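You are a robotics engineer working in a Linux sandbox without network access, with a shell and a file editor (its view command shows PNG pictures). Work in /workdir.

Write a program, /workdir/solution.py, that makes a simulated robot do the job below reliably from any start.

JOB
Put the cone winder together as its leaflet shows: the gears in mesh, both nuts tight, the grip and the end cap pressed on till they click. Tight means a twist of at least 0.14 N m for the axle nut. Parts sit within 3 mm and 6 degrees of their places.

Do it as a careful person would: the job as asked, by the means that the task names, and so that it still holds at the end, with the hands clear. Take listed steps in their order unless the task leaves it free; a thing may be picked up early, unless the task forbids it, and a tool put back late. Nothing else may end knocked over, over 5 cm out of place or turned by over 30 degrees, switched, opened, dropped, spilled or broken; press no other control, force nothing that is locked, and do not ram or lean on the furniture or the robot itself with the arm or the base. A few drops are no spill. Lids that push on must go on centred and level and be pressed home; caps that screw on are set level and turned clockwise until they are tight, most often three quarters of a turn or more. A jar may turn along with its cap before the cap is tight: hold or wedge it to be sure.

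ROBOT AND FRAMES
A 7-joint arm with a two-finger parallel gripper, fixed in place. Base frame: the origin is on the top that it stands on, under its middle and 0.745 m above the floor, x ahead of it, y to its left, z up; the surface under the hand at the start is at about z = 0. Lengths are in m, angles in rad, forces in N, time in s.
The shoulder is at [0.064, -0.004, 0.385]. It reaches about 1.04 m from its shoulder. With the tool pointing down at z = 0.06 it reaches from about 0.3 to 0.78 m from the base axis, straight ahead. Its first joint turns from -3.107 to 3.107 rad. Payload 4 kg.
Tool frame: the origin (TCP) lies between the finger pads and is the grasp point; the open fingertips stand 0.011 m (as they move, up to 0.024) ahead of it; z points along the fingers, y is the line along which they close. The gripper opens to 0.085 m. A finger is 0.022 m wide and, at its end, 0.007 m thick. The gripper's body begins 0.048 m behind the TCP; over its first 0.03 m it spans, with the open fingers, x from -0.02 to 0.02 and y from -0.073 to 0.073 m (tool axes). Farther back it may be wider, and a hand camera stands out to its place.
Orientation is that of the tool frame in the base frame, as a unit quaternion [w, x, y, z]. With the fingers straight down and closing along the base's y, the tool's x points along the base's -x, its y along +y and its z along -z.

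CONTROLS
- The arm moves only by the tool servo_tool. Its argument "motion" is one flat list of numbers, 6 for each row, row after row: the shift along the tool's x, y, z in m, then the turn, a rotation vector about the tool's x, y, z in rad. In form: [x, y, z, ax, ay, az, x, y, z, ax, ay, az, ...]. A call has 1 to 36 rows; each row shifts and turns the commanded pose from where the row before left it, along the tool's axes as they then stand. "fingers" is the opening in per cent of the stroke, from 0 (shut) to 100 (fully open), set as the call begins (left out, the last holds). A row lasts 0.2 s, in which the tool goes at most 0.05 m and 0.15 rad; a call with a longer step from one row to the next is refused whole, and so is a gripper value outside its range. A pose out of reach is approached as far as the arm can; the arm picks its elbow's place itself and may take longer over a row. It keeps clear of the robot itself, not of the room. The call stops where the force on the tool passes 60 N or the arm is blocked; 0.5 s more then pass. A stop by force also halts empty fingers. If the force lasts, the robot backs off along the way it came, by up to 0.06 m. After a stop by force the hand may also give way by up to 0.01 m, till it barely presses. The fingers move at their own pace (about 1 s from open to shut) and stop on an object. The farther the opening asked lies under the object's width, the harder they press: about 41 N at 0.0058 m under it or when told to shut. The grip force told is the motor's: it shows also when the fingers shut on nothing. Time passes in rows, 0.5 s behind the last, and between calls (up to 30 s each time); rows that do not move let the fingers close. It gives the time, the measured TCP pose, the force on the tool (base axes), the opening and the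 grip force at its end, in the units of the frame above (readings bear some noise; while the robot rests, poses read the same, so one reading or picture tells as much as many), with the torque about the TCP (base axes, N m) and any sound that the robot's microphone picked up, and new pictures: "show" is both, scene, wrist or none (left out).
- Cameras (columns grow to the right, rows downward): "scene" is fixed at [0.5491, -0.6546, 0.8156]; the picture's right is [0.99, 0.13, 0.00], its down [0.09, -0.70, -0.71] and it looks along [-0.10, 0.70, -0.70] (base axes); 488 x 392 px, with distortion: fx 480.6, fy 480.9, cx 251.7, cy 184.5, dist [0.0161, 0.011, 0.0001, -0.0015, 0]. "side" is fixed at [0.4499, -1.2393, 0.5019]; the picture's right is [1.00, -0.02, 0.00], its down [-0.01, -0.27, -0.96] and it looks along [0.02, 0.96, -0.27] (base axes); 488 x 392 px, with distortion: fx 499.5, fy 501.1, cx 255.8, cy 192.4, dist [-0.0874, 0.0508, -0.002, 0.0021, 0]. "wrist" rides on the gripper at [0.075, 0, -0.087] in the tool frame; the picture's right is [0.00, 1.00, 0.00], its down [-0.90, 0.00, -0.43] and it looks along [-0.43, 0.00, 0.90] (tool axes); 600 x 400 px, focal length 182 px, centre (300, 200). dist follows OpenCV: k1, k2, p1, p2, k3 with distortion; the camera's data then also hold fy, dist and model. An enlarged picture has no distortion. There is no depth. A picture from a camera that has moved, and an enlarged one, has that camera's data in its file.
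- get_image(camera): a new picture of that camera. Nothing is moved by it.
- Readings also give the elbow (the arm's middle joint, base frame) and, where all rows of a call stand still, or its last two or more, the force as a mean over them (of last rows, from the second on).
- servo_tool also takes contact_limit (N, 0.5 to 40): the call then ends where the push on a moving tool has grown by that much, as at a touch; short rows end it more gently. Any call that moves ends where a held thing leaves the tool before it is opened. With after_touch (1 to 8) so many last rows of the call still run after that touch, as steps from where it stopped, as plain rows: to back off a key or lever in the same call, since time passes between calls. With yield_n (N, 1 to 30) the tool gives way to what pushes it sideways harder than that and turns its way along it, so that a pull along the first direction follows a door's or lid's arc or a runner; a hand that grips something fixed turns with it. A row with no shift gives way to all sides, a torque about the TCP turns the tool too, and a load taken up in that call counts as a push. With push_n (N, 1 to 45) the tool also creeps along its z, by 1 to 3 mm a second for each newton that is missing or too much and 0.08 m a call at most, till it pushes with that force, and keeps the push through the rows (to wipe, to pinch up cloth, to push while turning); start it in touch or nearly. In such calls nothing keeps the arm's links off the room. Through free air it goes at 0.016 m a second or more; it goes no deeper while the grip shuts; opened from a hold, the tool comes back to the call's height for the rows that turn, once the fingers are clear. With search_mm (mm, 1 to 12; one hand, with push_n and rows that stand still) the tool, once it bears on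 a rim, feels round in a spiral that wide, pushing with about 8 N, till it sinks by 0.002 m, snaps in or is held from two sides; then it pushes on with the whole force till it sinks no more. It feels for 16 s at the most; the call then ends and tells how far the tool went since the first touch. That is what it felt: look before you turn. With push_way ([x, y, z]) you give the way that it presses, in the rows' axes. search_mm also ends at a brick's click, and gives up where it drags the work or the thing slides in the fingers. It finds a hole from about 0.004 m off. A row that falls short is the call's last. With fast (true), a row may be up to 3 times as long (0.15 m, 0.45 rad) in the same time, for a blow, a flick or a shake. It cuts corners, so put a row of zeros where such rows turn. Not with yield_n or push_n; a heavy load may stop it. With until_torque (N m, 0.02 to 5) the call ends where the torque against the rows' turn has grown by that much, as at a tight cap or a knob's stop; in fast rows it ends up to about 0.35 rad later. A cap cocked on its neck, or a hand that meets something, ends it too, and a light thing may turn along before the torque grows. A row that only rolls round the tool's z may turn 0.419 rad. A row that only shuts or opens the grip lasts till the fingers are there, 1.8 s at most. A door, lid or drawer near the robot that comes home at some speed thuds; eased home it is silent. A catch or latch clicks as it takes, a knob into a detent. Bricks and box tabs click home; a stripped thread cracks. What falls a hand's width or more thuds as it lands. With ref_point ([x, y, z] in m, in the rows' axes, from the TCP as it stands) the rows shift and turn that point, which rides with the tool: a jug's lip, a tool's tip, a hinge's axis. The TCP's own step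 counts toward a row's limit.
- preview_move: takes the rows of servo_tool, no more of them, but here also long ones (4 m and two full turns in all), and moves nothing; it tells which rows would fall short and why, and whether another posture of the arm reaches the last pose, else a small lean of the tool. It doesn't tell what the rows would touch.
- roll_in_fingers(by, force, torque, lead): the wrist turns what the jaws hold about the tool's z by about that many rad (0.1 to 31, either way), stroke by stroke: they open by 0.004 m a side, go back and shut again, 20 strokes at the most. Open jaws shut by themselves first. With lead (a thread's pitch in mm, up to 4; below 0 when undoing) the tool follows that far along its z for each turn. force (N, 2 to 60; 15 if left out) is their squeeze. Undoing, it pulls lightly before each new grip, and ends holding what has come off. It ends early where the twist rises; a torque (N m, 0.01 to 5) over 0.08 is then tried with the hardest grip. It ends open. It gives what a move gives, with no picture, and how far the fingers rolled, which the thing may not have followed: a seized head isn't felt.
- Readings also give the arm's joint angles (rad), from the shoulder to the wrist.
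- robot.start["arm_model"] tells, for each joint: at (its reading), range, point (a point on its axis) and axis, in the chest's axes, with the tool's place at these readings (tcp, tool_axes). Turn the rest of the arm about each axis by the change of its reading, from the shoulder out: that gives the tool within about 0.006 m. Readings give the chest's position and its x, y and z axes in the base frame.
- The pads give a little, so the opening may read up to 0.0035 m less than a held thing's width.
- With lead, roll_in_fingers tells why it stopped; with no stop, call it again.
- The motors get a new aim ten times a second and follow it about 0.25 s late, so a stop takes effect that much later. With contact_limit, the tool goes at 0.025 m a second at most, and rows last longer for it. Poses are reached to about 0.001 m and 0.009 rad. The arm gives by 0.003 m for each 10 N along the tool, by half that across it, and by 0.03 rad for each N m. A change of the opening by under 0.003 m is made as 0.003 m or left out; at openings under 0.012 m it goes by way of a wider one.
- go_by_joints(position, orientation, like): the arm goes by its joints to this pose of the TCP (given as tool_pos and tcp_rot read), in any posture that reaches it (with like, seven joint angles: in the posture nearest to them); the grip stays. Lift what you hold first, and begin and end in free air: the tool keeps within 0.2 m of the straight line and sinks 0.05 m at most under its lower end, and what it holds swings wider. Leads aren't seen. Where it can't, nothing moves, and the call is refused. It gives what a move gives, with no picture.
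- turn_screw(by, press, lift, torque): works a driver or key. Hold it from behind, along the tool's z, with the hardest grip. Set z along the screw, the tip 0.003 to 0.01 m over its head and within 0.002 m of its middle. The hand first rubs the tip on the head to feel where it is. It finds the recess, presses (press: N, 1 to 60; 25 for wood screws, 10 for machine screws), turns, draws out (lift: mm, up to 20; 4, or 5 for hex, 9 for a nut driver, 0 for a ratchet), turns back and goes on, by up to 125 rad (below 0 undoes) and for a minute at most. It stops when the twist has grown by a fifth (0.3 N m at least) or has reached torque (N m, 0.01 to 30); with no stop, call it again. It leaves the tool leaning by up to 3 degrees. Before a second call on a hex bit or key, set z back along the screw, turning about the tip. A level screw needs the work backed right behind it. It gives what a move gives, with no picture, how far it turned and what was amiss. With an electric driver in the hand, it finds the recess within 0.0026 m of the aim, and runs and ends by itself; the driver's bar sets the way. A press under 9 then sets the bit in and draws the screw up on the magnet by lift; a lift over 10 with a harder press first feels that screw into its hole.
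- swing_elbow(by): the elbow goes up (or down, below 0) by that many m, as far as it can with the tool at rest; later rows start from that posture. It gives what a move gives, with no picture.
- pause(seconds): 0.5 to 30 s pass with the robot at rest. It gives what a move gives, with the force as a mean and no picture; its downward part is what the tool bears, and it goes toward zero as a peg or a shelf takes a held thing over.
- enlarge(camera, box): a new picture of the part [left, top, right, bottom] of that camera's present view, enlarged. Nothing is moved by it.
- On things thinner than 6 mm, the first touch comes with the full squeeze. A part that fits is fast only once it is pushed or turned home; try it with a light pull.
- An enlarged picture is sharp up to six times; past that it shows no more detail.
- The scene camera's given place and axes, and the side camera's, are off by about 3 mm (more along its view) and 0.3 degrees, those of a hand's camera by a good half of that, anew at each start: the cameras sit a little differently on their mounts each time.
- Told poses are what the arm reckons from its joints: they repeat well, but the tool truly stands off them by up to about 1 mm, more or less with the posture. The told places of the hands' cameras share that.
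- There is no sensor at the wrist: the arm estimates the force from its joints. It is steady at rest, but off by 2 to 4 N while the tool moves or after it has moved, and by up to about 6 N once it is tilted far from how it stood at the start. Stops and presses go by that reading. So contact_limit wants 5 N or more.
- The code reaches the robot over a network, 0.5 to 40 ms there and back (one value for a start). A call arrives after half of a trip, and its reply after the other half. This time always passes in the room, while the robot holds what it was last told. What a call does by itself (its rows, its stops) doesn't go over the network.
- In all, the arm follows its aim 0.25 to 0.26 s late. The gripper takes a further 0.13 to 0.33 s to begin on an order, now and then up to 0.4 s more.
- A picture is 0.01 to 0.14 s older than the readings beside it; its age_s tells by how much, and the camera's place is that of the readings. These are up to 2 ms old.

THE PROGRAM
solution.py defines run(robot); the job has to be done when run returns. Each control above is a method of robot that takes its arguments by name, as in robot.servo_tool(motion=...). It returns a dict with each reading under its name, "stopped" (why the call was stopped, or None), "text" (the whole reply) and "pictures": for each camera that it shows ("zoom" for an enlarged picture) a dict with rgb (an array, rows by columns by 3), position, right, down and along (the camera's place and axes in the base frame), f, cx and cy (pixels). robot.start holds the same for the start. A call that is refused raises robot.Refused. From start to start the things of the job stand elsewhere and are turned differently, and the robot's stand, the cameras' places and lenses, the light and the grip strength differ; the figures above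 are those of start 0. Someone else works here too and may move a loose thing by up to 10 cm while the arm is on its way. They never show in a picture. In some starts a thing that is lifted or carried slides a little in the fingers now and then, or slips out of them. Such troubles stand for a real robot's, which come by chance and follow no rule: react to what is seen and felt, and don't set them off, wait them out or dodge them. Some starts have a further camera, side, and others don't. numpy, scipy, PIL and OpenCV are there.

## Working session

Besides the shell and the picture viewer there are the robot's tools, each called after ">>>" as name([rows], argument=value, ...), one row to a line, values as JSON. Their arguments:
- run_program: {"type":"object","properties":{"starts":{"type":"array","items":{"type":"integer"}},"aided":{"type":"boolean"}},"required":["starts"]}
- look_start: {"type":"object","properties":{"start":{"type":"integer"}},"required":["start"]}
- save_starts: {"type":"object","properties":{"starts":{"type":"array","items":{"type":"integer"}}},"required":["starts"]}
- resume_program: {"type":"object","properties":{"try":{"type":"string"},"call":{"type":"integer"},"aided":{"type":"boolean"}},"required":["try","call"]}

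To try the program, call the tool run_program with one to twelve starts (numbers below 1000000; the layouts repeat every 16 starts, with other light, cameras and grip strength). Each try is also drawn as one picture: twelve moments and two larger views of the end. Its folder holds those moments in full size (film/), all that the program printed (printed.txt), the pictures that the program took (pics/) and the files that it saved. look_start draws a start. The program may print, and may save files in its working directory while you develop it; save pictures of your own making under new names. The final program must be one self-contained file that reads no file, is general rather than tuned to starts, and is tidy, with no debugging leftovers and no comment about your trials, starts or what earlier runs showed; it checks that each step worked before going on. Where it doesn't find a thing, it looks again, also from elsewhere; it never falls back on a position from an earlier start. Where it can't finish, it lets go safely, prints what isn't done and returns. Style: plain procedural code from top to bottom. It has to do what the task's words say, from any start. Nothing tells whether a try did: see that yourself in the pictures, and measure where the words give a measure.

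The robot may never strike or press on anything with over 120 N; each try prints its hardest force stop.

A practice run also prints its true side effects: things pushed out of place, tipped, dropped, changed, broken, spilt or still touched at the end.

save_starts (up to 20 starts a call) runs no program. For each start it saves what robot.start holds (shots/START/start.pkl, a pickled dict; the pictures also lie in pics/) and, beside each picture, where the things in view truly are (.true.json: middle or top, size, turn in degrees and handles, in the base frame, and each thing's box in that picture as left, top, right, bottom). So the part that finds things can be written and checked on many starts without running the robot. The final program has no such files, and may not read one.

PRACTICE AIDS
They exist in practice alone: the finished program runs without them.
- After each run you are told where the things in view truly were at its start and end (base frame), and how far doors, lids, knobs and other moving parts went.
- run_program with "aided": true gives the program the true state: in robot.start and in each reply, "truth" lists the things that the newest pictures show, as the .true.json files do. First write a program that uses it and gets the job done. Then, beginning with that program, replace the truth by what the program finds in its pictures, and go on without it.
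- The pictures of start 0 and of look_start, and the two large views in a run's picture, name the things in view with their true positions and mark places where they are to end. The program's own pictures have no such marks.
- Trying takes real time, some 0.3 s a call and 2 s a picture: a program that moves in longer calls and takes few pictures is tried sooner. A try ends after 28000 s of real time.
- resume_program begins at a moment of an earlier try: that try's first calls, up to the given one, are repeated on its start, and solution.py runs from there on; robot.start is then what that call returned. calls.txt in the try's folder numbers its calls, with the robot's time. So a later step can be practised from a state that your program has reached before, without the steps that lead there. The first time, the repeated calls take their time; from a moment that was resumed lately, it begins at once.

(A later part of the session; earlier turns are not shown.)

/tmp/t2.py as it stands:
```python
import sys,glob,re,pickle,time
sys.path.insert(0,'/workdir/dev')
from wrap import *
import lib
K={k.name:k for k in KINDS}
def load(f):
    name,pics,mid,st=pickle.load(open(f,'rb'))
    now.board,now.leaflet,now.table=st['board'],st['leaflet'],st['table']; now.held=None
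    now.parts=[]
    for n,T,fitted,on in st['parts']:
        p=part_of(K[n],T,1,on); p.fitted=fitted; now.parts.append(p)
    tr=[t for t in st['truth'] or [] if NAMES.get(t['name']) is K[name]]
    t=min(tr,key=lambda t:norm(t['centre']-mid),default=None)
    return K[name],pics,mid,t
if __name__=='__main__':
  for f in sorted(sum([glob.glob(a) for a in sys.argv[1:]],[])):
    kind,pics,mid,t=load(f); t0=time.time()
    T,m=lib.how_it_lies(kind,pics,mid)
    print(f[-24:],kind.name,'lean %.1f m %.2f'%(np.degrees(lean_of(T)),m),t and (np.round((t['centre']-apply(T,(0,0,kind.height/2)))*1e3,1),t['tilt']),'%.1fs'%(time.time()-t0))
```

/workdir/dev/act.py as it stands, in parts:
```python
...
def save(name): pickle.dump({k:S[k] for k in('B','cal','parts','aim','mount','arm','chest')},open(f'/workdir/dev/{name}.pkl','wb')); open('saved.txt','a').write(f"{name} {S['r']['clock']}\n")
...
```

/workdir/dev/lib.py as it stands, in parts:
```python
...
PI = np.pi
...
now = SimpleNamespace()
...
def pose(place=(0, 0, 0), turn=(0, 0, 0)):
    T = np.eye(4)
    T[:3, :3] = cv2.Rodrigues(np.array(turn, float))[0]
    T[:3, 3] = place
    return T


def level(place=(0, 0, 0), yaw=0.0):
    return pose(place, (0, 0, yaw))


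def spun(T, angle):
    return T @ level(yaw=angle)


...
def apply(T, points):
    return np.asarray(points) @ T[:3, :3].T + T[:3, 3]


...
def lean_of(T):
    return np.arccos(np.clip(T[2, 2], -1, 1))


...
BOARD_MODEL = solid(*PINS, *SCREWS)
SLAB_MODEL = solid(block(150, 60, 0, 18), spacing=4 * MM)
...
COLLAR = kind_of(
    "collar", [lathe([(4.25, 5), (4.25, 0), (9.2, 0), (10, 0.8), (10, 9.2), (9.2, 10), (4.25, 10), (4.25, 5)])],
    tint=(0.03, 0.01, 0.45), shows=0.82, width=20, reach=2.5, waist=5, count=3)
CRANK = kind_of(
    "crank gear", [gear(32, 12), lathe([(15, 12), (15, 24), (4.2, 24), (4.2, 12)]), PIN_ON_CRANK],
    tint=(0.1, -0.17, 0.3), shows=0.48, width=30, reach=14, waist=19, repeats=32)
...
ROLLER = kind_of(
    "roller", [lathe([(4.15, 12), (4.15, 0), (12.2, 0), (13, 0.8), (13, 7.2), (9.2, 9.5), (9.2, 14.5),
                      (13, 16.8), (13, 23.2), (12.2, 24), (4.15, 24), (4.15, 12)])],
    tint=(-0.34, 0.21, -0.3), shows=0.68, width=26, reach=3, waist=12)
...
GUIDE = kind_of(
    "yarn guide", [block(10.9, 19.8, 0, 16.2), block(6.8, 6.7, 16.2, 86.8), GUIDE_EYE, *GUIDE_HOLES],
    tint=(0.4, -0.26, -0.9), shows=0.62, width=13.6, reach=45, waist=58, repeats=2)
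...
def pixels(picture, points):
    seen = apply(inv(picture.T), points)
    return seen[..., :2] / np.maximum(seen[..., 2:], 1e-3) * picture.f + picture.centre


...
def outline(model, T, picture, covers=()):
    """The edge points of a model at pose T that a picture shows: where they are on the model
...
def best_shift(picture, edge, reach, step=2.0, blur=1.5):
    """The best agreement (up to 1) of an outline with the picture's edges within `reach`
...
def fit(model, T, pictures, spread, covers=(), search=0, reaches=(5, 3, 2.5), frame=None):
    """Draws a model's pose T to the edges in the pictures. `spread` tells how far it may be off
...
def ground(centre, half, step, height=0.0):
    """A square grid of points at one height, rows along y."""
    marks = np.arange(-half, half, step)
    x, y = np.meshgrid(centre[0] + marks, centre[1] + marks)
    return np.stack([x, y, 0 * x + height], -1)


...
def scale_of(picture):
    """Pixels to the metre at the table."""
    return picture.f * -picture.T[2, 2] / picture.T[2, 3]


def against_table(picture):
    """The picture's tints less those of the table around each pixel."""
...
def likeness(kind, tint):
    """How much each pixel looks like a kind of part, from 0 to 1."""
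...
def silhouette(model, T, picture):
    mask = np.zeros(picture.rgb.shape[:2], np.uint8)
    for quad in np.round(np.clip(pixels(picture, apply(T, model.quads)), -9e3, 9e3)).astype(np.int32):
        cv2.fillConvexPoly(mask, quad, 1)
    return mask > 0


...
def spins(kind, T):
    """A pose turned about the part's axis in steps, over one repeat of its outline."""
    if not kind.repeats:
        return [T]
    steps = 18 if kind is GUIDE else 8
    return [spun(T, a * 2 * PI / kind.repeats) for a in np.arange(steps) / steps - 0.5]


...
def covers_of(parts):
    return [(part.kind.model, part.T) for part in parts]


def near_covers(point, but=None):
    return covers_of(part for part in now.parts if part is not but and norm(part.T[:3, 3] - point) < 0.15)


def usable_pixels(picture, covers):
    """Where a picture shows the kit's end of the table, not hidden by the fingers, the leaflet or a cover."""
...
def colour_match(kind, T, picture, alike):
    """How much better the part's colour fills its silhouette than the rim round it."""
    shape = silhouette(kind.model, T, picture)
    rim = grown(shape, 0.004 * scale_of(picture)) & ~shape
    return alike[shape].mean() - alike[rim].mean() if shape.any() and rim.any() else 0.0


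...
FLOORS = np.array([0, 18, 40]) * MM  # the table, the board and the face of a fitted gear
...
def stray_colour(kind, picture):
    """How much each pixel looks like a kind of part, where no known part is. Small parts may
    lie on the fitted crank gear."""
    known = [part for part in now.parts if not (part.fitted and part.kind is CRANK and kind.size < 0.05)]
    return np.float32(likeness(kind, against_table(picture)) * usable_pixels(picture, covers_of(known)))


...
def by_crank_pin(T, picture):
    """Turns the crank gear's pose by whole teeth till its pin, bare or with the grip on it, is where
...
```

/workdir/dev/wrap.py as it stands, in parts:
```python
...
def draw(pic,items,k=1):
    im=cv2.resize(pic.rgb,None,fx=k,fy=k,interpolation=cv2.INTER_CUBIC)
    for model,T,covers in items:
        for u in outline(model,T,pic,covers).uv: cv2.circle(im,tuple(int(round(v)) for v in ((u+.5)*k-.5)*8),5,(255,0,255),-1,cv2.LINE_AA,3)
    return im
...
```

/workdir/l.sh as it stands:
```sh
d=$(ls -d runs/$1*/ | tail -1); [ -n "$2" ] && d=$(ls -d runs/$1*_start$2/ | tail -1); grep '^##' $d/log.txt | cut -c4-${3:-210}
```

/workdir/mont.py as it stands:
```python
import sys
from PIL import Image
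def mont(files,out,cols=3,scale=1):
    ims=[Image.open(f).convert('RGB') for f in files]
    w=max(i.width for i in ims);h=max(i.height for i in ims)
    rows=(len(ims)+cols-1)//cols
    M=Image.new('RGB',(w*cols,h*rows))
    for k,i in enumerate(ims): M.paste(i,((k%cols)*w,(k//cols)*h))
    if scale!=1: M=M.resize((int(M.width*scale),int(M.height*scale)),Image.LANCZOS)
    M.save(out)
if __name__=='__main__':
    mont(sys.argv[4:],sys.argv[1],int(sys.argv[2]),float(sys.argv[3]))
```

```bash
cd /workdir && for f in runs/02[1-9]*/log.txt; do echo "$(echo $f | cut -d/ -f2) $(grep -h '## LOST' $f | cut -c9-60 | tr '\n' ';')"; done | awk 'NF>1'; ls -d runs/02[1-9]* | wc -l; python3 st.py 030 40 | cut -c1-2600
```

```text
028_start112 481 cone T[388.3, -150.2, 154.6] yaw 155.9 lean 179.;
028_start117 504 cone T[301.6, -537.7, 244.0] yaw 114.1 lean 179.;
028_start120 373 end cap T[184.7, -378.0, 149.6] yaw 84.1 lean 14;
028_start123 100 collar T[457.0, 298.5, 152.1] yaw -132.1 lean 17;
028_start125 219 nut T[519.9, 426.6, 76.3] yaw -137.8 lean 179.8 ;
029_start132 114 collar T[518.9, -277.3, 160.0] yaw 153.9 lean 17;
029_start136 112 collar T[145.8, -417.6, 158.7] yaw 100.0 lean 17;
029_start140 704 grip T[400.9, 262.5, 179.7] yaw -158.3 lean 179.;
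029_start141 135 collar T[401.3, 199.3, 157.4] yaw -108.2 lean 17;
38
030_start144 DROPPED collar [([-2.0, -115.0, 5.0], 0), ([-135.0, 138.0, 10.0], 90), ([204.0, -47.0, 5.0], 0)]; 75:lies(collar) lean 89.6 m 1.20 [0.2, 0.7, 0.7] tilt 90 #3; 80:go_over(collar)=F; 80:pick_up(collar)=F; 85:go_over(collar)=F; 85:pick_up(collar)=F; 90:go_over(collar)=F; 90:pick_up(collar)=F; 95:go_over(collar)=F; 95:pick_up(collar)=F; 100:go_over(collar)=F; 100:pick_up(collar)=F; 105:go_over(collar)=F; 105:pick_up(collar)=F; 110:go_over(collar)=F; 110:pick_up(collar)=F; RESULT collar ([-2.0, -115.0, 5.0], 0) FAILED; DROPPED grip [([-48.0, 56.0, 42.0], 0)]; 143:lies(grip) lean 0.5 m 1.25 [-0.5, 0.6, -0.3] tilt 0 #13; 168:set_down; 180:lies(grip) lean 0.4 m 1.42 [-0.3, -0.1, -0.3] tilt 0 #18; RESULT grip ([-48.0, 56.0, 42.0], 0) ok after 1 TRUE-d [-0.3, -0.1, 0.0] yaw -135.0 tilt 0; 192:held(spindl) 0.56 (-0.3, 0.1, -0.0) (-0.2, 0.0, -8.9); DROPPED spindle [([28.0, -133.0, 20.0], 100)]; 211:lies(spindle) lean 28.7 m 0.62 [1.4, 13.9, -25.2] tilt 100 #21; 211:inspect(spindle)=no; 219:lies(spindle) lean 2.6 m 0.50 [29.4, -19.2, -1.6] tilt 100 #22; 219:inspect(spindle)=no; 227:lies(spindle) lean 55.4 m 0.62 [-7.5, 6.4, 6.1] tilt 100 #23; 227:inspect(spindle)=no; 238:lies(spindle) lean 14.5 m 0.53 [1.1, 2.2, -36.2] tilt 100 #24; 238:inspect(spindle)=no; 246:lies(spindle) lean 54.5 m 0.63 [-7.8, 6.0, 5.1] tilt 100 #25; 246:inspect(spindle)=no; 254:lies(spindle) lean 2.4 m 0.49 [29.7, -18.7, -3.2] tilt 100 #26; 254:inspect(spindle)=no; 265:lies(spindle) lean 29.7 m 0.60 [0.8, 13.6, -24.6] tilt 100 #27; 265:inspect(spindle)=no; 273:lies(spindle) lean 2.7 m 0.52 [30.1, -18.9, -3.2] tilt 100 #28; 273:inspect(spindle)=no
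030_start145 DROPPED cone [([27.0, -120.0, 18.0], 98)]; 76:lies(cone) lean 98.1 m 1.44 [-0.1, 0.1, 0.9] tilt 98 #3; 103:set_down; 117:lies(cone) lean 0.9 m 1.19 [-0.5, 0.6, 4.8] tilt 0 #8; 117:inspect(cone)=no; RESULT cone ([27.0, -120.0, 18.0], 98) ok after 1 TRUE-d [0.1, -0.1, -0.1] yaw -158.0 tilt 0; DROPPED nut [([134.0, 31.0, 25.0], 0), ([-18.0, 99.0, 7.0], 0)]; 150:lies(nut) lean 4.2 m 1.24 [0.7, 0.6, 1.1] tilt 0 #11; 176:set_down; 188:lies(nut) lean 3.0 m 1.13 [0.2, -0.0, 1.0] tilt 0 #16; RESULT nut ([134.0, 31.0, 25.0], 0) ok after 1 TRUE-d [0.2, -0.0, 0.5] yaw 57.0 tilt 0; DROPPED idler gear [([160.0, -143.0, 12.0], 0)]; 221:lies(idler) lean 0.6 m 1.79 [0.4, -0.3, 0.4] tilt 0 #19; RESULT idler gear ([160.0, -143.0, 12.0], 0) ok after 0 TRUE-d [0.4, -0.2, 0.0] yaw -98.0 tilt 0; DROPPED roller [([171.0, -75.0, 12.0], 90)]; 254:lies(roller) lean 89.3 m 1.26 [-0.1, 0.1, 1.0] tilt 90 #22; 279:set_down; 291:lies(roller) lean 88.8 m 0.98 [0.6, 1.3, 3.2] tilt 90 #27; 291:inspect(roller)=no; 299:lies(roller) lean 90.4 m 1.12 [0.3, 0.0, -0.2] tilt 90 #28; 328:set_down; RESULT roller the roller was not found; DROPPED collar []; 364:lies(collar) lean 24.9 m 0.66  None #35; 364:inspect(collar)=no; 375:lies(collar) lean 41.1 m 0.49  None #36; 375:inspect(collar)=no; 383:lies(collar) lean 0.7 m 1.20  None #37; RESULT collar None ok after 0 
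030_start146 DROPPED spindle [([-147.0, 129.0, 41.0], 69)]; 77:lies(spindle) lean 91.7 m 0.70 [-6.1, 7.9, 20.8] tilt 69 #3; 77:inspect(spindle)=no; 85:lies(spindle) lean 53.9 m 0.32 [0.4, -1.8, 1.6] tilt 69 #4; 85:inspect(spindle)=no; 96:lies(spindle) lean 10.8 m 0.38 [-24.4, 97.5, -1.3] tilt 69 #5; 96:inspect(spindle)=no; 107:lies(spindle) lean 49.0 m 0.82 [2.2, 2.9, -4.6] tilt 69 #6; 107:inspect(spindle)=no; 115:lies(spindle) lean 24.9 m 0.26 [-12.2, -12.5, -28.1] tilt 69 #7; 115:inspect(spindle)=no; 123:inspect(spindle)=no; 134:lies(spindle) lean 51.4 m 0.83 [1.7, 2.7, -2.4] tilt 69 #8; 134:inspect(spindle)=no; 142:lies(spindle) lean 92.9 m 0.45 [-7.1, 14.0, 25.7] tilt 69 #9; 142:inspect(spindle)=no; 154:inspect(spindle)=no; 165:lies(spindle) lean 50.8 m 0.80 [2.3, 2.9, -3.0] tilt 69 #10; 165:inspect(spindle)=no; 173:lies(spindle) lean 93.4 m 0.42 [2.4, 11.3, 0.5] tilt 69 #11; 173:inspect(spindle)=no; 184:lies(spindle) lean 91.4 m 0.70 [-0.5, 6.5, 6.3] tilt 69 #12; 184:inspect(spindle)=no; 192:lies(spindle) lean 14.7 m 0.58 [-22.8, 162.4, 2.7] tilt 69 #13; 192:inspect(spindle)=no; 200:inspect(spindle)=no; 211:lies(spindle) lean 86.8 m 0.68 [2.3, 3.6, 2.8] tilt 69 #14; 211:inspect(spindle)=no; 219:lies(spindle) lean 15.1 m 0.58 [-21.9, 162.5, 4.6] tilt 69 #15; 219:inspect(spindle)=no; 230:lies(spindle) lean 27.3 m 0.22 [-22.9, 93.4, 47.2] tilt 69 #16; 230:inspect(spindle)=no; 241:lies(spindle) lean 49.9 m 0.82 [2.0, 3.1, -3.3] tilt 69 #17; 241:inspect(spindle)=no; 254:inspect(spindle)=no; 262:lies(spindle) lean 13.2 m 0.59 [-23.8, 162.3, 3.5] tilt 69 #18; 262:inspect(spindle)=no; 273:lies(spindle) lean 89.1 m 0.77 [-0.1, 5.2, 9.3] tilt 69 #19; 273:inspect(spindle)=no; 281:inspect(spindle)=no
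030_start147 DROPPED roller [([-108.0, -79.0, 12.0], 0)]; 76:lies(roller) lean 11.5 m 1.31 [2.0, 0.3, -0.0] tilt 0 #3; 89:measure_held(roller)=F; 91:held(roller) 0.34 (3.7, -0.4, 6.8) (-0.0, 6.5, -0.0); 97:measure_held(roller)=F; 102:set_down; 114:lies(roller) lean 0.3 m 1.37 [-0.1, 0.3, 0.9] tilt 0 #8; RESULT roller ([-108.0, -79.0, 12.0], 0) ok after 1 TRUE-d [-0.1, 0.3, 0.0] yaw -108.0 tilt 0; DROPPED cone [([78.0, -36.0, 73.0], 0)]; 145:lies(cone) lean 175.3 m 0.74 [2.8, 4.8, 103.1] tilt 0 #11; 145:inspect(cone)=no; 156:lies(cone) lean 5.9 m 0.77 [5.5, 2.0, 23.9] tilt 0 #12; 156:inspect(cone)=no; 167:lies(cone) lean 6.3 m 0.85 [4.0, 3.7, 20.3] tilt 0 #13; 167:inspect(cone)=no; 175:lies(cone) lean 9.5 m 0.70 [0.3, -4.9, 24.3] tilt 0 #14; 175:inspect(cone)=no; 186:lies(cone) lean 177.8 m 0.71 [4.6, 1.0, 105.0] tilt 0 #15; 186:inspect(cone)=no; 197:lies(cone) lean 8.1 m 0.74 [3.3, 1.7, 24.1] tilt 0 #16; 197:inspect(cone)=no; 211:lies(cone) lean 1.0 m 0.90 [7.8, 4.4, 17.3] tilt 0 #17; RESULT cone ([78.0, -36.0, 73.0], 0) ok after 0 TRUE-d [7.7, 4.3, 17.9] yaw 166.0 tilt 0; DROPPED nut [([197.0, -109.0, 7.0], 180), ([-7.0, -169.0, 7.0], 0)]; 244:lies(nut) lean 4.4 m 1.14 [0.0, -0.4, 4.5] tilt 180 #20; 244:inspect(nut)=no; RESULT nut ([197.0, -109.0, 7.0], 180) ok after 0 TRUE-d [0.5, 0.8, 0.5] yaw 127.0 tilt 0; 256:held(spindl) 0.62 (0.0, -0.1, -0.0) (1.6, -0.0, -6.0); DROPPED spindle [([-231.0, -160.0, 20.0], 100)]; 276:lies(spindle) lean 1.5 m 0.55 [7.9, 39.8, -1.6] tilt 100 #23; 276:inspect(spindle)=no; 284:lies(spindle) lean 26.7 m 0.45 [-8.2, -9.4, -13.0] tilt 100 #24; 284:inspect(spindle)=no; 292:lies(spindle) lean 11.6 m 0.53 [-126.4, 105.4, -12.4] tilt 100 #25; 292:inspect(spindle)=no; 303:lies(spindle) lean 2.4 m 0.57 [8.9, 41.5, -7.5] tilt 100 #26; 303:inspect(spindle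)=no; 311:lies(spindle) lean 27.1 m 0.46 [-8.0, -9.4, -12.3] tilt 100 #27; 311:inspect(spindle)=no; 319:lies(spindle) lean 12.9 m 0.53 [-126.1, 105.3, -13.4] tilt 100 #28
```

```bash
cd /workdir && python3 mont.py /tmp/m.png 2 0.9 runs/030_start144/dbg_021.jpg runs/030_start144/dbg_023.jpg runs/030_start146/dbg_003.jpg runs/030_start146/dbg_006.jpg runs/030_start147/dbg_023.jpg runs/030_start147/dbg_011.jpg runs/030_start147/dbg_020.jpg runs/030_start145/dbg_027.jpg; python3 - <<'E'
import pickle
s=pickle.load(open('/workdir/runs/030_start144/lie_021.pkl','rb'))[3]
print([t for t in s['truth'] if 'spind' in t['name']])
E
```

```text
[{'name': 'geared spindle', 'centre': [0.389, -0.125, 0.02], 'size': [0.054, 0.051, 0.099], 'yaw': 64.0, 'tilt': 100, 'foot_top_z': [-0.025, 0.065]}]
```

View /tmp/m.png

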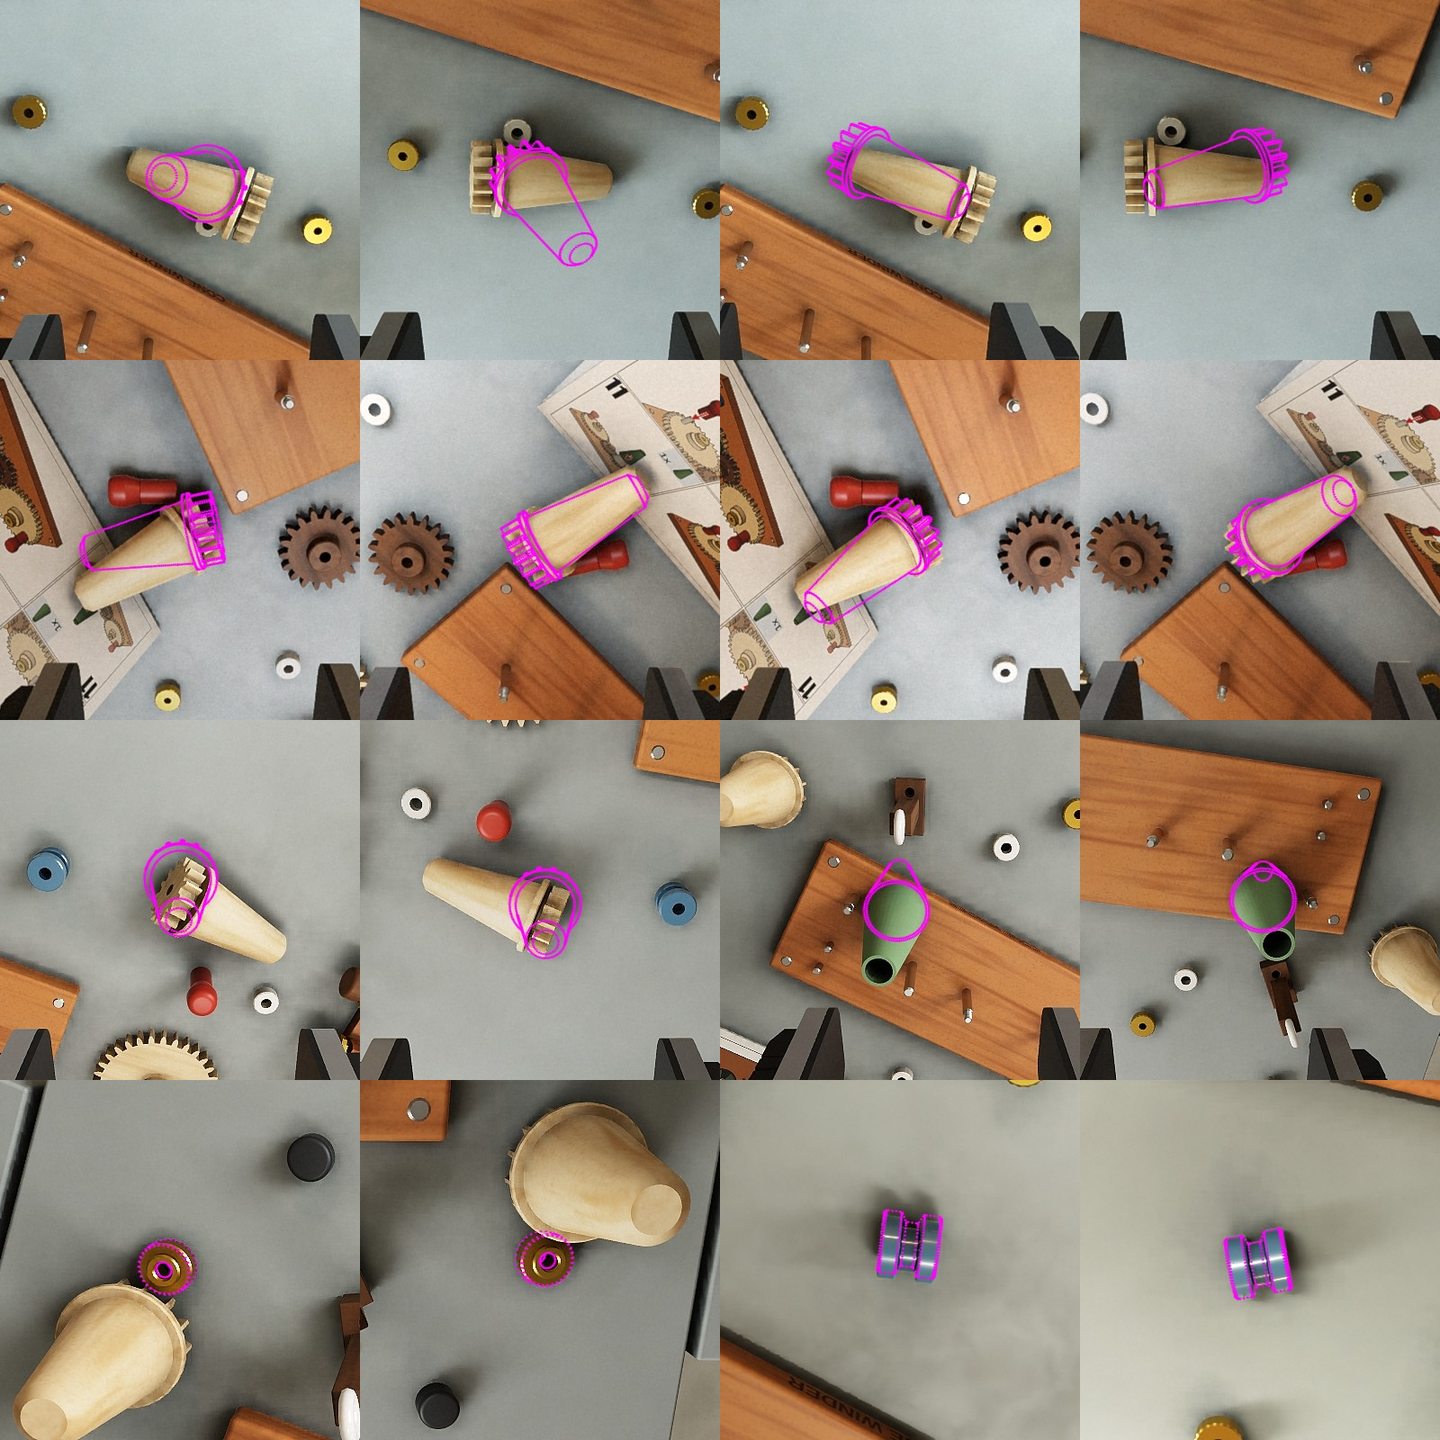

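```bash
cd /workdir && cat > /tmp/t3.py <<'E'
import sys; sys.path.insert(0,'/tmp')
from t2 import *
ims=[]
for f in sys.argv[1:]:
    kind,pics,mid,t=load(f)
    row=[]
    for p in pics:
        a=lib.stray_colour(kind,p); im=p.rgb.copy(); u=pixels(p,mid).astype(int); cv2.circle(im,tuple(u),5,(255,0,255),-1)
        row+= [im[:,100:500],cv2.cvtColor(np.uint8(a*255),cv2.COLOR_GRAY2RGB)[:,100:500]]
    ims.append(cv2.resize(np.hstack(row),None,fx=.6,fy=.6,interpolation=cv2.INTER_AREA))
Image.fromarray(np.vstack(ims)).save('/tmp/m.png')
E
python3 /tmp/t3.py runs/030_start144/lie_021.pkl runs/030_start146/lie_003.pkl runs/030_start147/lie_023.pkl runs/030_start147/lie_011.pkl runs/029_start140/lie_053.pkl; ./l.sh 030 144 200 | awk '/DROPPED crank/{p=1} p' | head -50 | cut -c1-170
```

```text
DROPPED crank gear [([12.0, -135.0, 26.0], 8)]
370 707 how_it_lies crank gear [2] [370.6, -118.6, 11.6] -> ('T[377.3, -112.5, 7.1] yaw -1.3 lean 8.7', 1.6179) low -1.0 TRUE-d [0.1, -0.2, 1.1] yaw -2.0 tilt 8 dbg 39
370 707 inspect crank gear [368.6, -119.0, 20.0] -> None added
370 707 find crank gear -> crank gear T[377.3, -112.5, 8.1] yaw -1.3 lean 8.7
375 723 measure_loose crank gear -> True T[377.2, -112.8, 8.1] yaw -1.4 lean 8.7 TRUE-d [0.2, 0.1, 0.1] yaw -2.0 tilt 8 dbg 40
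379 726 go_over [36] crank gear -> T[374.3, -117.6, 45.4] yaw 142.3 lean 171.3
383 732 measure_held -> True score 0.74 grasp [-0.6, -0.2, 37.7] d [-0.4, -0.2, 0.0] [-0.2, -0.1, -0.0] TRUE-d [0.8, 0.3, -0.9] yaw -2.0 tilt 8 dbg 41
384 734 pick_up crank gear -> True
385 734 measure_held -> True score 0.74 grasp [-0.5, 0.2, 38.4] d [0.1, 0.4, 0.7] [-0.1, -0.0, -0.0] TRUE-d [0.7, 0.0, 0.0] yaw -2.0 tilt 8 dbg 42
385 734 go_over [0] crank gear -> None
385 734 go_over [0] crank gear -> None
385 734 go_over [0] crank gear -> None
385 734 go_over [0] crank gear -> None
RESULT crank gear there is no room to put the crank gear down
386 734 measure_held -> True score 0.74 grasp [-0.6, 0.3, 38.5] d [-0.1, 0.1, 0.0] [-0.1, -0.0, -0.0] TRUE-d [0.8, 0.0, 0.1] yaw -2.0 tilt 8 dbg 43
386 734 go_over [0] crank gear -> None
386 734 go_over [0] crank gear -> None
386 734 go_over [0] crank gear -> None
386 734 go_over [0] crank gear -> None
390 743 find yarn guide -> yarn guide T[678.0, -93.6, 0.0] yaw -57.6 lean 0.0
396 749 measure_loose yarn guide -> True T[677.6, -93.6, -0.0] yaw -57.1 lean 0.0 TRUE-d [0.4, 0.6, -0.4] yaw 123.0 tilt 0 dbg 44
399 754 go_over [24] yarn guide -> T[677.6, -93.6, 69.6] yaw -147.1 lean 180.0
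403 761 measure_held -> True score 0.71 grasp [-0.4, 0.1, 69.2] d [-0.5, 0.1, -0.0] [0.0, -0.5, -0.8] TRUE-d [0.4, 0.7, -0.4] yaw 123.0 tilt 0 dbg 45
404 763 pick_up yarn guide -> True
410 773 mislay yarn guide -> None
DROPPED yarn guide [([-157.0, -106.0, 9.0], 93)]
423 792 how_it_lies yarn guide [2] [291.7, -12.6, 13.9] -> ('T[302.2, -40.3, 14.9] yaw 111.2 lean 95.0', 0.7613) low 0.2 TRUE-d [-6.2, 15.6, -1.3] yaw -68.0 tilt 93 dbg 4
423 792 inspect yarn guide [293.8, -13.2, 20.0] -> None no
431 816 how_it_lies yarn guide [2] [272.2, 34.2, 4.8] -> ('T[261.6, 52.8, -31.4] yaw -156.7 lean 34.1', 0.8608) low -42.9 TRUE-d [1.0, -1.5, -3.8] yaw -68.0 tilt 93 dbg 4
431 816 inspect yarn guide [276.4, 30.5, 20.0] -> None no
439 841 how_it_lies yarn guide [2] [402.8, 50.0, 20.1] -> ('T[382.4, 84.6, -23.9] yaw -150.2 lean 57.1', 0.4266) low -40.8 TRUE-d [-129.6, -21.8, 3.9] yaw -68.0 tilt 93 d
439 841 inspect yarn guide [397.7, 51.7, 20.0] -> None no
450 867 how_it_lies yarn guide [2] [291.6, -12.5, 13.4] -> ('T[301.8, -40.6, 15.7] yaw 110.8 lean 95.0', 0.7669) low 1.0 TRUE-d [-6.2, 15.7, -2.0] yaw -68.0 tilt 93 dbg 4
450 867 inspect yarn guide [296.5, -13.2, 20.0] -> None no
458 892 how_it_lies yarn guide [2] [273.1, 32.0, 3.1] -> ('T[257.9, 80.9, 12.8] yaw 16.9 lean 96.6', 0.8325) low -8.8 TRUE-d [2.6, -5.5, 2.3] yaw -68.0 tilt 93 dbg 50
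458 892 inspect yarn guide [269.5, 32.6, 20.0] -> None no
466 916 how_it_lies yarn guide [2] [402.4, 50.3, 20.3] -> ('T[369.7, 74.0, -4.2] yaw -30.4 lean 85.8', 0.7842) low -26.3 TRUE-d [-131.1, -12.1, 9.3] yaw -68.0 tilt 93 dbg
466 916 inspect yarn guide [406.4, 49.3, 20.0] -> None no
477 942 how_it_lies yarn guide [2] [291.6, -12.2, 14.6] -> ('T[302.4, -40.1, 15.1] yaw 111.2 lean 94.2', 0.7783) low 1.7 TRUE-d [-6.3, 15.4, -2.2] yaw -68.0 tilt 93 dbg 5
477 942 inspect yarn guide [293.7, -11.7, 20.0] -> None no
485 967 how_it_lies yarn guide [2] [273.0, 31.5, 3.4] -> ('T[259.2, 56.7, -35.7] yaw -158.4 lean 34.2', 0.8918) low -47.4 TRUE-d [3.1, -5.5, 0.5] yaw -68.0 tilt 93 dbg 53
485 967 inspect yarn guide [276.7, 33.5, 20.0] -> None no
493 991 how_it_lies yarn guide [2] [403.0, 50.5, 20.0] -> ('T[385.1, 73.5, -25.0] yaw 37.2 lean 51.2', 0.4463) low -41.9 TRUE-d [-143.7, -27.1, 0.5] yaw -68.0 tilt 93 dbg
493 991 inspect yarn guide [402.6, 51.1, 20.0] -> None no
504 1019 how_it_lies yarn guide [2] [291.5, -12.3, 14.1] -> ('T[302.3, -40.2, 15.5] yaw 111.3 lean 95.9', 0.7711) low -0.5 TRUE-d [-6.2, 15.6, -1.0] yaw -68.0 tilt 93 dbg
504 1019 inspect yarn guide [292.5, -12.4, 20.0] -> None no
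512 1044 how_it_lies yarn guide [2] [272.7, 32.3, 2.8] -> ('T[258.2, 64.1, -14.1] yaw -166.3 lean 57.1', 0.8443) low -31.6 TRUE-d [-0.6, 1.3, -5.9] yaw -68.0 tilt 93 dbg 
512 1044 inspect yarn guide [275.6, 37.4, 20.0] -> None no
524 1073 how_it_lies yarn guide [2] [291.8, -12.6, 13.7] -> ('T[302.0, -40.4, 15.6] yaw 110.9 lean 94.5', 0.788) low 1.7 TRUE-d [-6.3, 15.5, -2.4] yaw -68.0 tilt 93 dbg 5
524 1073 inspect yarn guide [291.3, -13.5, 20.0] -> None no
```

View /tmp/m.png

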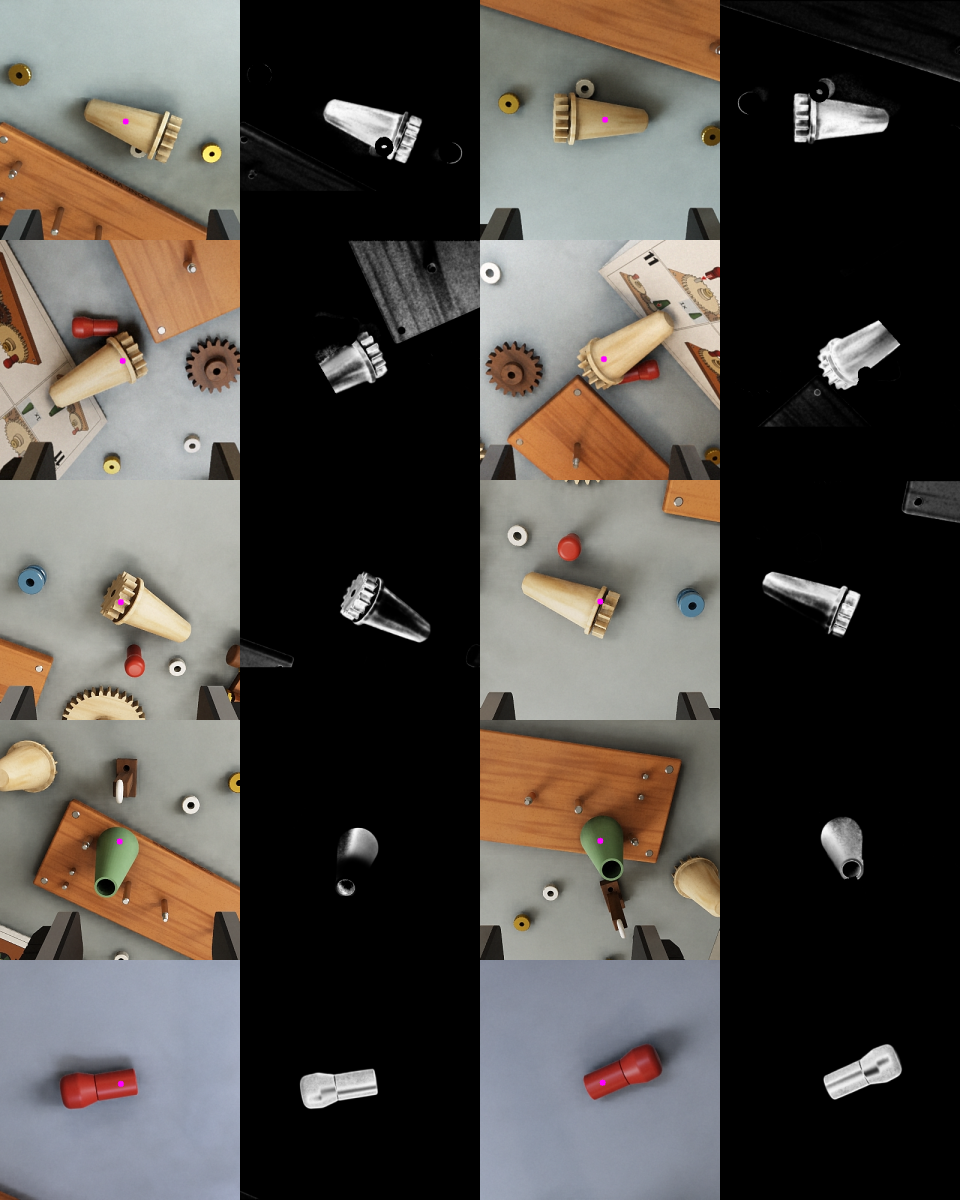

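```bash
cd /workdir && cat > /tmp/new_lie.py <<'E'
LEANS = ((0, 1), (PI, 1), (0.2, 8), (0.45, 12), (0.8, 16), (1.2, 24), (1.57, 36), (1.75, 36), (2.2, 16), (2.7, 8))
WC=0.1; BASE=0.15; C0=0.25
def spectra_of(kind, picture):
    """The directions of a picture's edges and its likeness to a kind of part, coarse and Fourier transformed."""
    small = cv2.GaussianBlur(np.sqrt(picture.rgb.astype(np.float32) + 4), (0, 0), 2.5)[1::3, 1::3]
    gy, gx = np.gradient(small, axis=(0, 1))
    edges = np.sum((gx + 1j * gy) ** 2, -1) / (np.sum(gx ** 2 + gy ** 2, -1) + 0.15 ** 2)
    alike, usable = stray_colour2(kind, picture)
    return np.fft.fft2([edges - 0, WC * 9 * ((alike - C0) * usable)[1::3, 1::3]])

def stray_colour2(kind, picture):
    known = [part for part in now.parts if not (part.fitted and part.kind is CRANK and kind.size < 0.05)]
    return likeness(kind, against_table(picture)), usable_pixels(picture, covers_of(known))

def likeliest_place(kind, T, pictures, spectra, lifts):
    middle, step = apply(T, kind.middle), 2.5 / scale_of(pictures[0])
    rest = middle[2] - apply(T, kind.skin)[:, 2].min()
    places = np.reshape([ground(middle, 0.4 * kind.size + 0.005, step, rest + lift) for lift in lifts], (-1, 3))
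    total = np.zeros(len(places))
    for picture, spectrum in zip(pictures, spectra):
        edge, stamp = outline(kind.model, T, picture), np.zeros_like(spectrum)
        np.add.at(stamp[0], tuple(np.int32(edge.uv.T[::-1] / 3)), edge.weight * (edge.normal @ (1, 1j)) ** 2)
        stamp[1] = silhouette(kind.model, T, picture)[1::3, 1::3]
        scores = np.fft.ifft2(np.sum(spectrum * np.conj(np.fft.fft2(stamp)), 0)).real
        shifts = np.int32(np.round((pixels(picture, places) - pixels(picture, middle)) / 3))
        total += scores[shifts[:, 1] % scores.shape[0], shifts[:, 0] % scores.shape[1]] - BASE * edge.weight.sum()
    return total.max(), pose(places[np.argmax(total)] - middle) @ T

def how_it_lies(kind, pictures, middle, dbg=None):
    covers = [(BOARD_MODEL, now.board), (SLAB_MODEL, now.board), *near_covers(middle)]
    spectra = [spectra_of(kind, picture) for picture in pictures]
    colours = [stray_colour2(kind, picture) for picture in pictures]
    poses = [spun(level(middle, bearing) @ pose(turn=(0, lean, 0)) @ pose(-kind.middle), spin)
             for lean, count in LEANS for bearing in np.arange(count) * 2 * PI / count
             for spin in (np.arange(0, PI, PI / (12 if count==1 else 4)) if kind is GUIDE else [0])]
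    straight = [T for T in poses if abs(T[2, 2]) > 0.999]
    lifts = np.arange(0, 0.045, 0.003)
    for keep in (24, 8):
        poses = [T for _, T in sorted((likeliest_place(kind, T, pictures, spectra, lifts) for T in poses), key=lambda f: -f[0])[:keep]]
    tries = [(T, [0.01] * 3 + [0.15, 0.15, 0.15 * (kind.repeats > 0)], 1.0) for T in poses]
    for keep in (4, 4):
        straight = [T for _, T in sorted((likeliest_place(kind, T, pictures, spectra, [floor]) for T in straight for floor in FLOORS), key=lambda f: -f[0])[:keep+4]]
    tries += [(T, [0.01, 0.01, 0.0007, 0, 0, 0.15 * (kind.repeats > 0)], 1.1) for T in straight[:6:1]]
    found = []
    for T, spread, favour in tries:
        if kind.repeats > 2:
            T = max(spins(kind, T), key=lambda U: sum(best_shift(p, outline(kind.model, U, p), 4)[0] for p in pictures))
        T, score, _ = fit(kind.model, T, pictures, spread, covers, 6, (7, 5, 3), T @ pose(kind.middle))
        length = sum(outline(kind.model, T, picture, covers).weight.sum() for picture in pictures)
        area = sum(((a - C0) * u)[silhouette(kind.model, T, p)].sum() for p, (a, u) in zip(pictures, colours))
        colour = np.mean([colour_match(kind, T, p, a*u) for p, (a, u) in zip(pictures, colours)])
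        merit = score / kind.shows + 0.6 * colour
        found.append(((length * (score - BASE) + WC * area) * favour, merit, T, score, favour))
    if dbg is not None: dbg += found
    _, merit, T, _, _ = max(found, key=lambda choice: choice[0])
    return (by_crank_pin(T, pictures[0]) if kind is CRANK else T), merit
E
cat > /tmp/t4.py <<'E'
import sys; sys.path.insert(0,'/tmp')
from t2 import *
from multiprocessing import Pool
cv2.setNumThreads(1)
import os
if os.environ.get('NEW'): exec(open(os.environ['NEW']).read(),vars(lib))
def job(f):
    kind,pics,mid,t=load(f); t0=time.time()
    T,m=lib.how_it_lies(kind,pics,mid)[:2]
    Image.fromarray(np.hstack([draw(q,[(kind.model,T,())])[:,100:500] for q in pics])).save('/tmp/lie/'+f.split('_start')[0][-3:]+'_'+f.split('_start')[1].replace('/lie','')[:-4]+'.jpg')
    lean=np.degrees(lean_of(T)); d=(t['centre']-apply(T,(0,0,kind.height/2)))*1e3 if t else np.ones(3)*999
    far=not t or norm(t['centre']-mid)>.6*kind.size+.01
    dl=min(abs(lean-t['tilt']),abs(180-lean-t['tilt']) if kind in(COLLAR,ROLLER) else 999) if t else 0
    tag='neg' if far else 'ok' if norm(d)<3 and dl<4 else 'BAD'
    return tag,f"{f.split('_start')[0][-2:]}_{f.split('_start')[1].replace('/lie','')[:-4]} {kind.name[:6]} lean {lean:.0f}/{t and t['tilt']} m {m:.2f} d {np.round(d,1).tolist()} {time.time()-t0:.0f}s",m
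if __name__=='__main__':
    os.makedirs('/tmp/lie',exist_ok=True)
    fs=[];seen={}
    for f in sorted(sum([glob.glob(a) for a in sys.argv[1:]],[])):
        kind,pics,mid,t=load(f); key=(f.split('/')[1],kind.name,*np.round(mid[:2]/.02),t and t['tilt'])
        if key not in seen: seen[key]=1; fs.append(f)
    R=Pool(2).map(job,fs,1)
    for tag in('BAD',):
        for r in R:
            if r[0]==tag: print(tag,r[1])
    print('ok',sum(r[0]=='ok' for r in R),[r[1] for r in sorted(R,key=lambda r:r[2]) if r[0]=='ok'][:5])
    print('neg',sum(r[0]=='neg' for r in R),[r[1] for r in sorted(R,key=lambda r:-r[2]) if r[0]=='neg'][:5])
E
time OMP_NUM_THREADS=1 NEW=/tmp/new_lie.py python3 /tmp/t4.py 'runs/030*/lie_*.pkl' 'runs/029_start14*/lie_0[0-5]*.pkl'
```

```text
BAD 30_146_043 grip lean 92/85 m 1.19 d [-1.0, 1.2, -2.4] 4s
BAD 30_146_044 grip lean 94/85 m 1.19 d [-1.2, 1.2, -2.9] 4s
ok 47 ['30_147_020 nut lean 180/180 m 1.08 d [-0.0, -0.4, 1.1] 3s', '30_145_016 nut lean 0/0 m 1.11 d [0.3, -0.3, 0.6] 3s', '30_145_027 roller lean 91/90 m 1.12 d [0.8, 0.2, 0.2] 4s', '30_146_074 nut lean 0/0 m 1.14 d [0.2, 0.1, 1.0] 3s', '30_146_057 yarn g lean 49/49 m 1.15 d [-0.3, 0.5, -0.1] 13s']
neg 36 ['30_145_037 collar lean 180/None m 1.20 d [999.0, 999.0, 999.0] 3s', '30_144_080 yarn g lean 99/93 m 0.72 d [-158.7, -69.9, -18.2] 12s', '30_144_084 yarn g lean 93/93 m 0.69 d [-292.4, 303.4, -22.7] 12s', '30_144_068 yarn g lean 103/93 m 0.68 d [-542.8, 174.6, 6.2] 11s', '30_144_066 yarn g lean 97/93 m 0.66 d [-254.7, 29.1, -34.6] 13s']
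real	5m1.941s
user	9m49.993s
sys	0m5.781s
```

```bash
cd /workdir && python3 - <<'E'
import cv2,numpy as np,glob
fs=['/tmp/lie/030_146_043.jpg','/tmp/lie/029_140_053.jpg']
ims=[]
for f in fs:
    im=cv2.imread(f)
    ims.append(np.hstack([cv2.resize(im[110:290,x+110:x+290],None,fx=2.5,fy=2.5,interpolation=cv2.INTER_CUBIC) for x in (0,400)]))
cv2.imwrite('/tmp/m.png',np.vstack(ims))
E
./l.sh 030 145 190 | awk '/DROPPED roller/{p=1} p' | head -32 | grep -v "^[0-9 ]*mislay"
```

```text
DROPPED roller [([171.0, -75.0, 12.0], 90)]
254 427 how_it_lies roller [2] [658.4, 245.6, 12.3] -> ('T[644.1, 244.3, 10.8] yaw 3.2 lean 89.3', 1.2575) low -2.2 TRUE-d [-0.1, 0.1, 1.0] yaw 93.0 tilt 90 dbg 22
254 427 inspect roller [660.0, 245.4, 13.0] -> None added
254 427 find roller -> roller T[644.1, 244.3, 13.0] yaw 3.2 lean 89.3
259 440 measure_loose roller -> True T[644.1, 244.1, 13.0] yaw 3.2 lean 89.3 TRUE-d [-0.1, 0.2, -1.1] yaw 93.0 tilt 90 dbg 23
262 444 go_over [13] roller -> T[656.1, 244.8, 31.2] yaw -176.8 lean 180.0
266 450 measure_held -> True score 0.66 grasp [-12.6, -0.2, 17.9] d [-0.2, -0.2, -0.1] [-0.0, -0.5, 0.0] TRUE-d [0.0, -0.3, -1.1] yaw 93.0 tilt 90 dbg 24
267 452 pick_up roller -> True
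268 452 measure_held -> True score 0.66 grasp [-12.5, 0.2, 18.4] d [0.1, 0.3, 0.5] [-0.0, -0.1, -0.0] TRUE-d [0.3, 0.1, -0.5] yaw 93.0 tilt 90 dbg 25
272 457 go_over [353] roller -> T[515.6, 180.2, 31.3] yaw -156.3 lean 179.7
274 457 measure_held -> True score 0.72 grasp [-12.3, -0.1, 18.3] d [0.2, -0.2, -0.1] [-0.0, 0.1, 0.0] TRUE-d [0.0, -0.0, 0.2] yaw 115.0 tilt 90 dbg 26
279 465 set_down -> None
291 484 how_it_lies roller [2] [515.2, 182.8, 12.7] -> ('T[525.4, 182.6, 8.6] yaw -156.1 lean 88.8', 0.9812) low -4.4 TRUE-d [0.6, 1.3, 3.2] yaw 114.0 tilt 90 dbg 27
291 484 inspect roller [515.9, 183.1, 13.0] -> None no
299 505 how_it_lies roller [2] [516.4, 183.1, 13.4] -> ('T[525.6, 183.9, 12.2] yaw -155.9 lean 90.4', 1.1208) low -0.9 TRUE-d [0.3, 0.0, -0.2] yaw 114.0 tilt 90 dbg 28
299 505 inspect roller [504.3, 166.1, 13.0] -> None added
299 505 find roller -> roller T[525.6, 183.9, 13.1] yaw -155.9 lean 90.4
306 518 measure_loose roller -> True T[525.3, 184.1, 13.1] yaw -155.9 lean 90.4 TRUE-d [0.7, -0.2, -1.1] yaw 114.0 tilt 90 dbg 29
309 521 go_over [17] roller -> T[502.3, 173.8, 28.0] yaw -155.9 lean 139.9
313 527 measure_held -> True score 0.53 grasp [10.2, -0.3, 27.6] d [-0.2, -0.2, 0.1] [0.0, -0.4, 0.0] TRUE-d [0.7, 0.1, -1.0] yaw 115.0 tilt 90 dbg 30
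314 529 pick_up roller -> True
315 529 measure_held -> True score 0.5 grasp [10.2, -0.3, 27.9] d [0.1, -0.0, 0.3] [0.1, 1.0, -0.0] TRUE-d [-0.0, -0.3, -0.4] yaw 115.0 tilt 90 dbg 31
321 542 go_over [164] roller -> T[439.1, 125.9, 26.3] yaw -156.0 lean 129.0
323 542 measure_held -> True score 0.57 grasp [10.1, -0.0, 27.4] d [-0.1, 0.3, -0.5] [0.0, -0.1, -0.0] TRUE-d [-0.3, -0.3, -0.3] yaw -173.0 tilt 179 dbg 32
328 550 set_down -> None
RESULT roller the roller was not found
328 550 find collar -> collar T[398.1, 421.3, 0.0] yaw -0.0 lean 0.0
335 569 measure_loose collar -> True T[397.7, 420.9, -0.0] yaw -0.0 lean 0.0  dbg 33
338 573 go_over [468] collar -> T[397.7, 420.9, 26.9] yaw 108.0 lean 180.0
```

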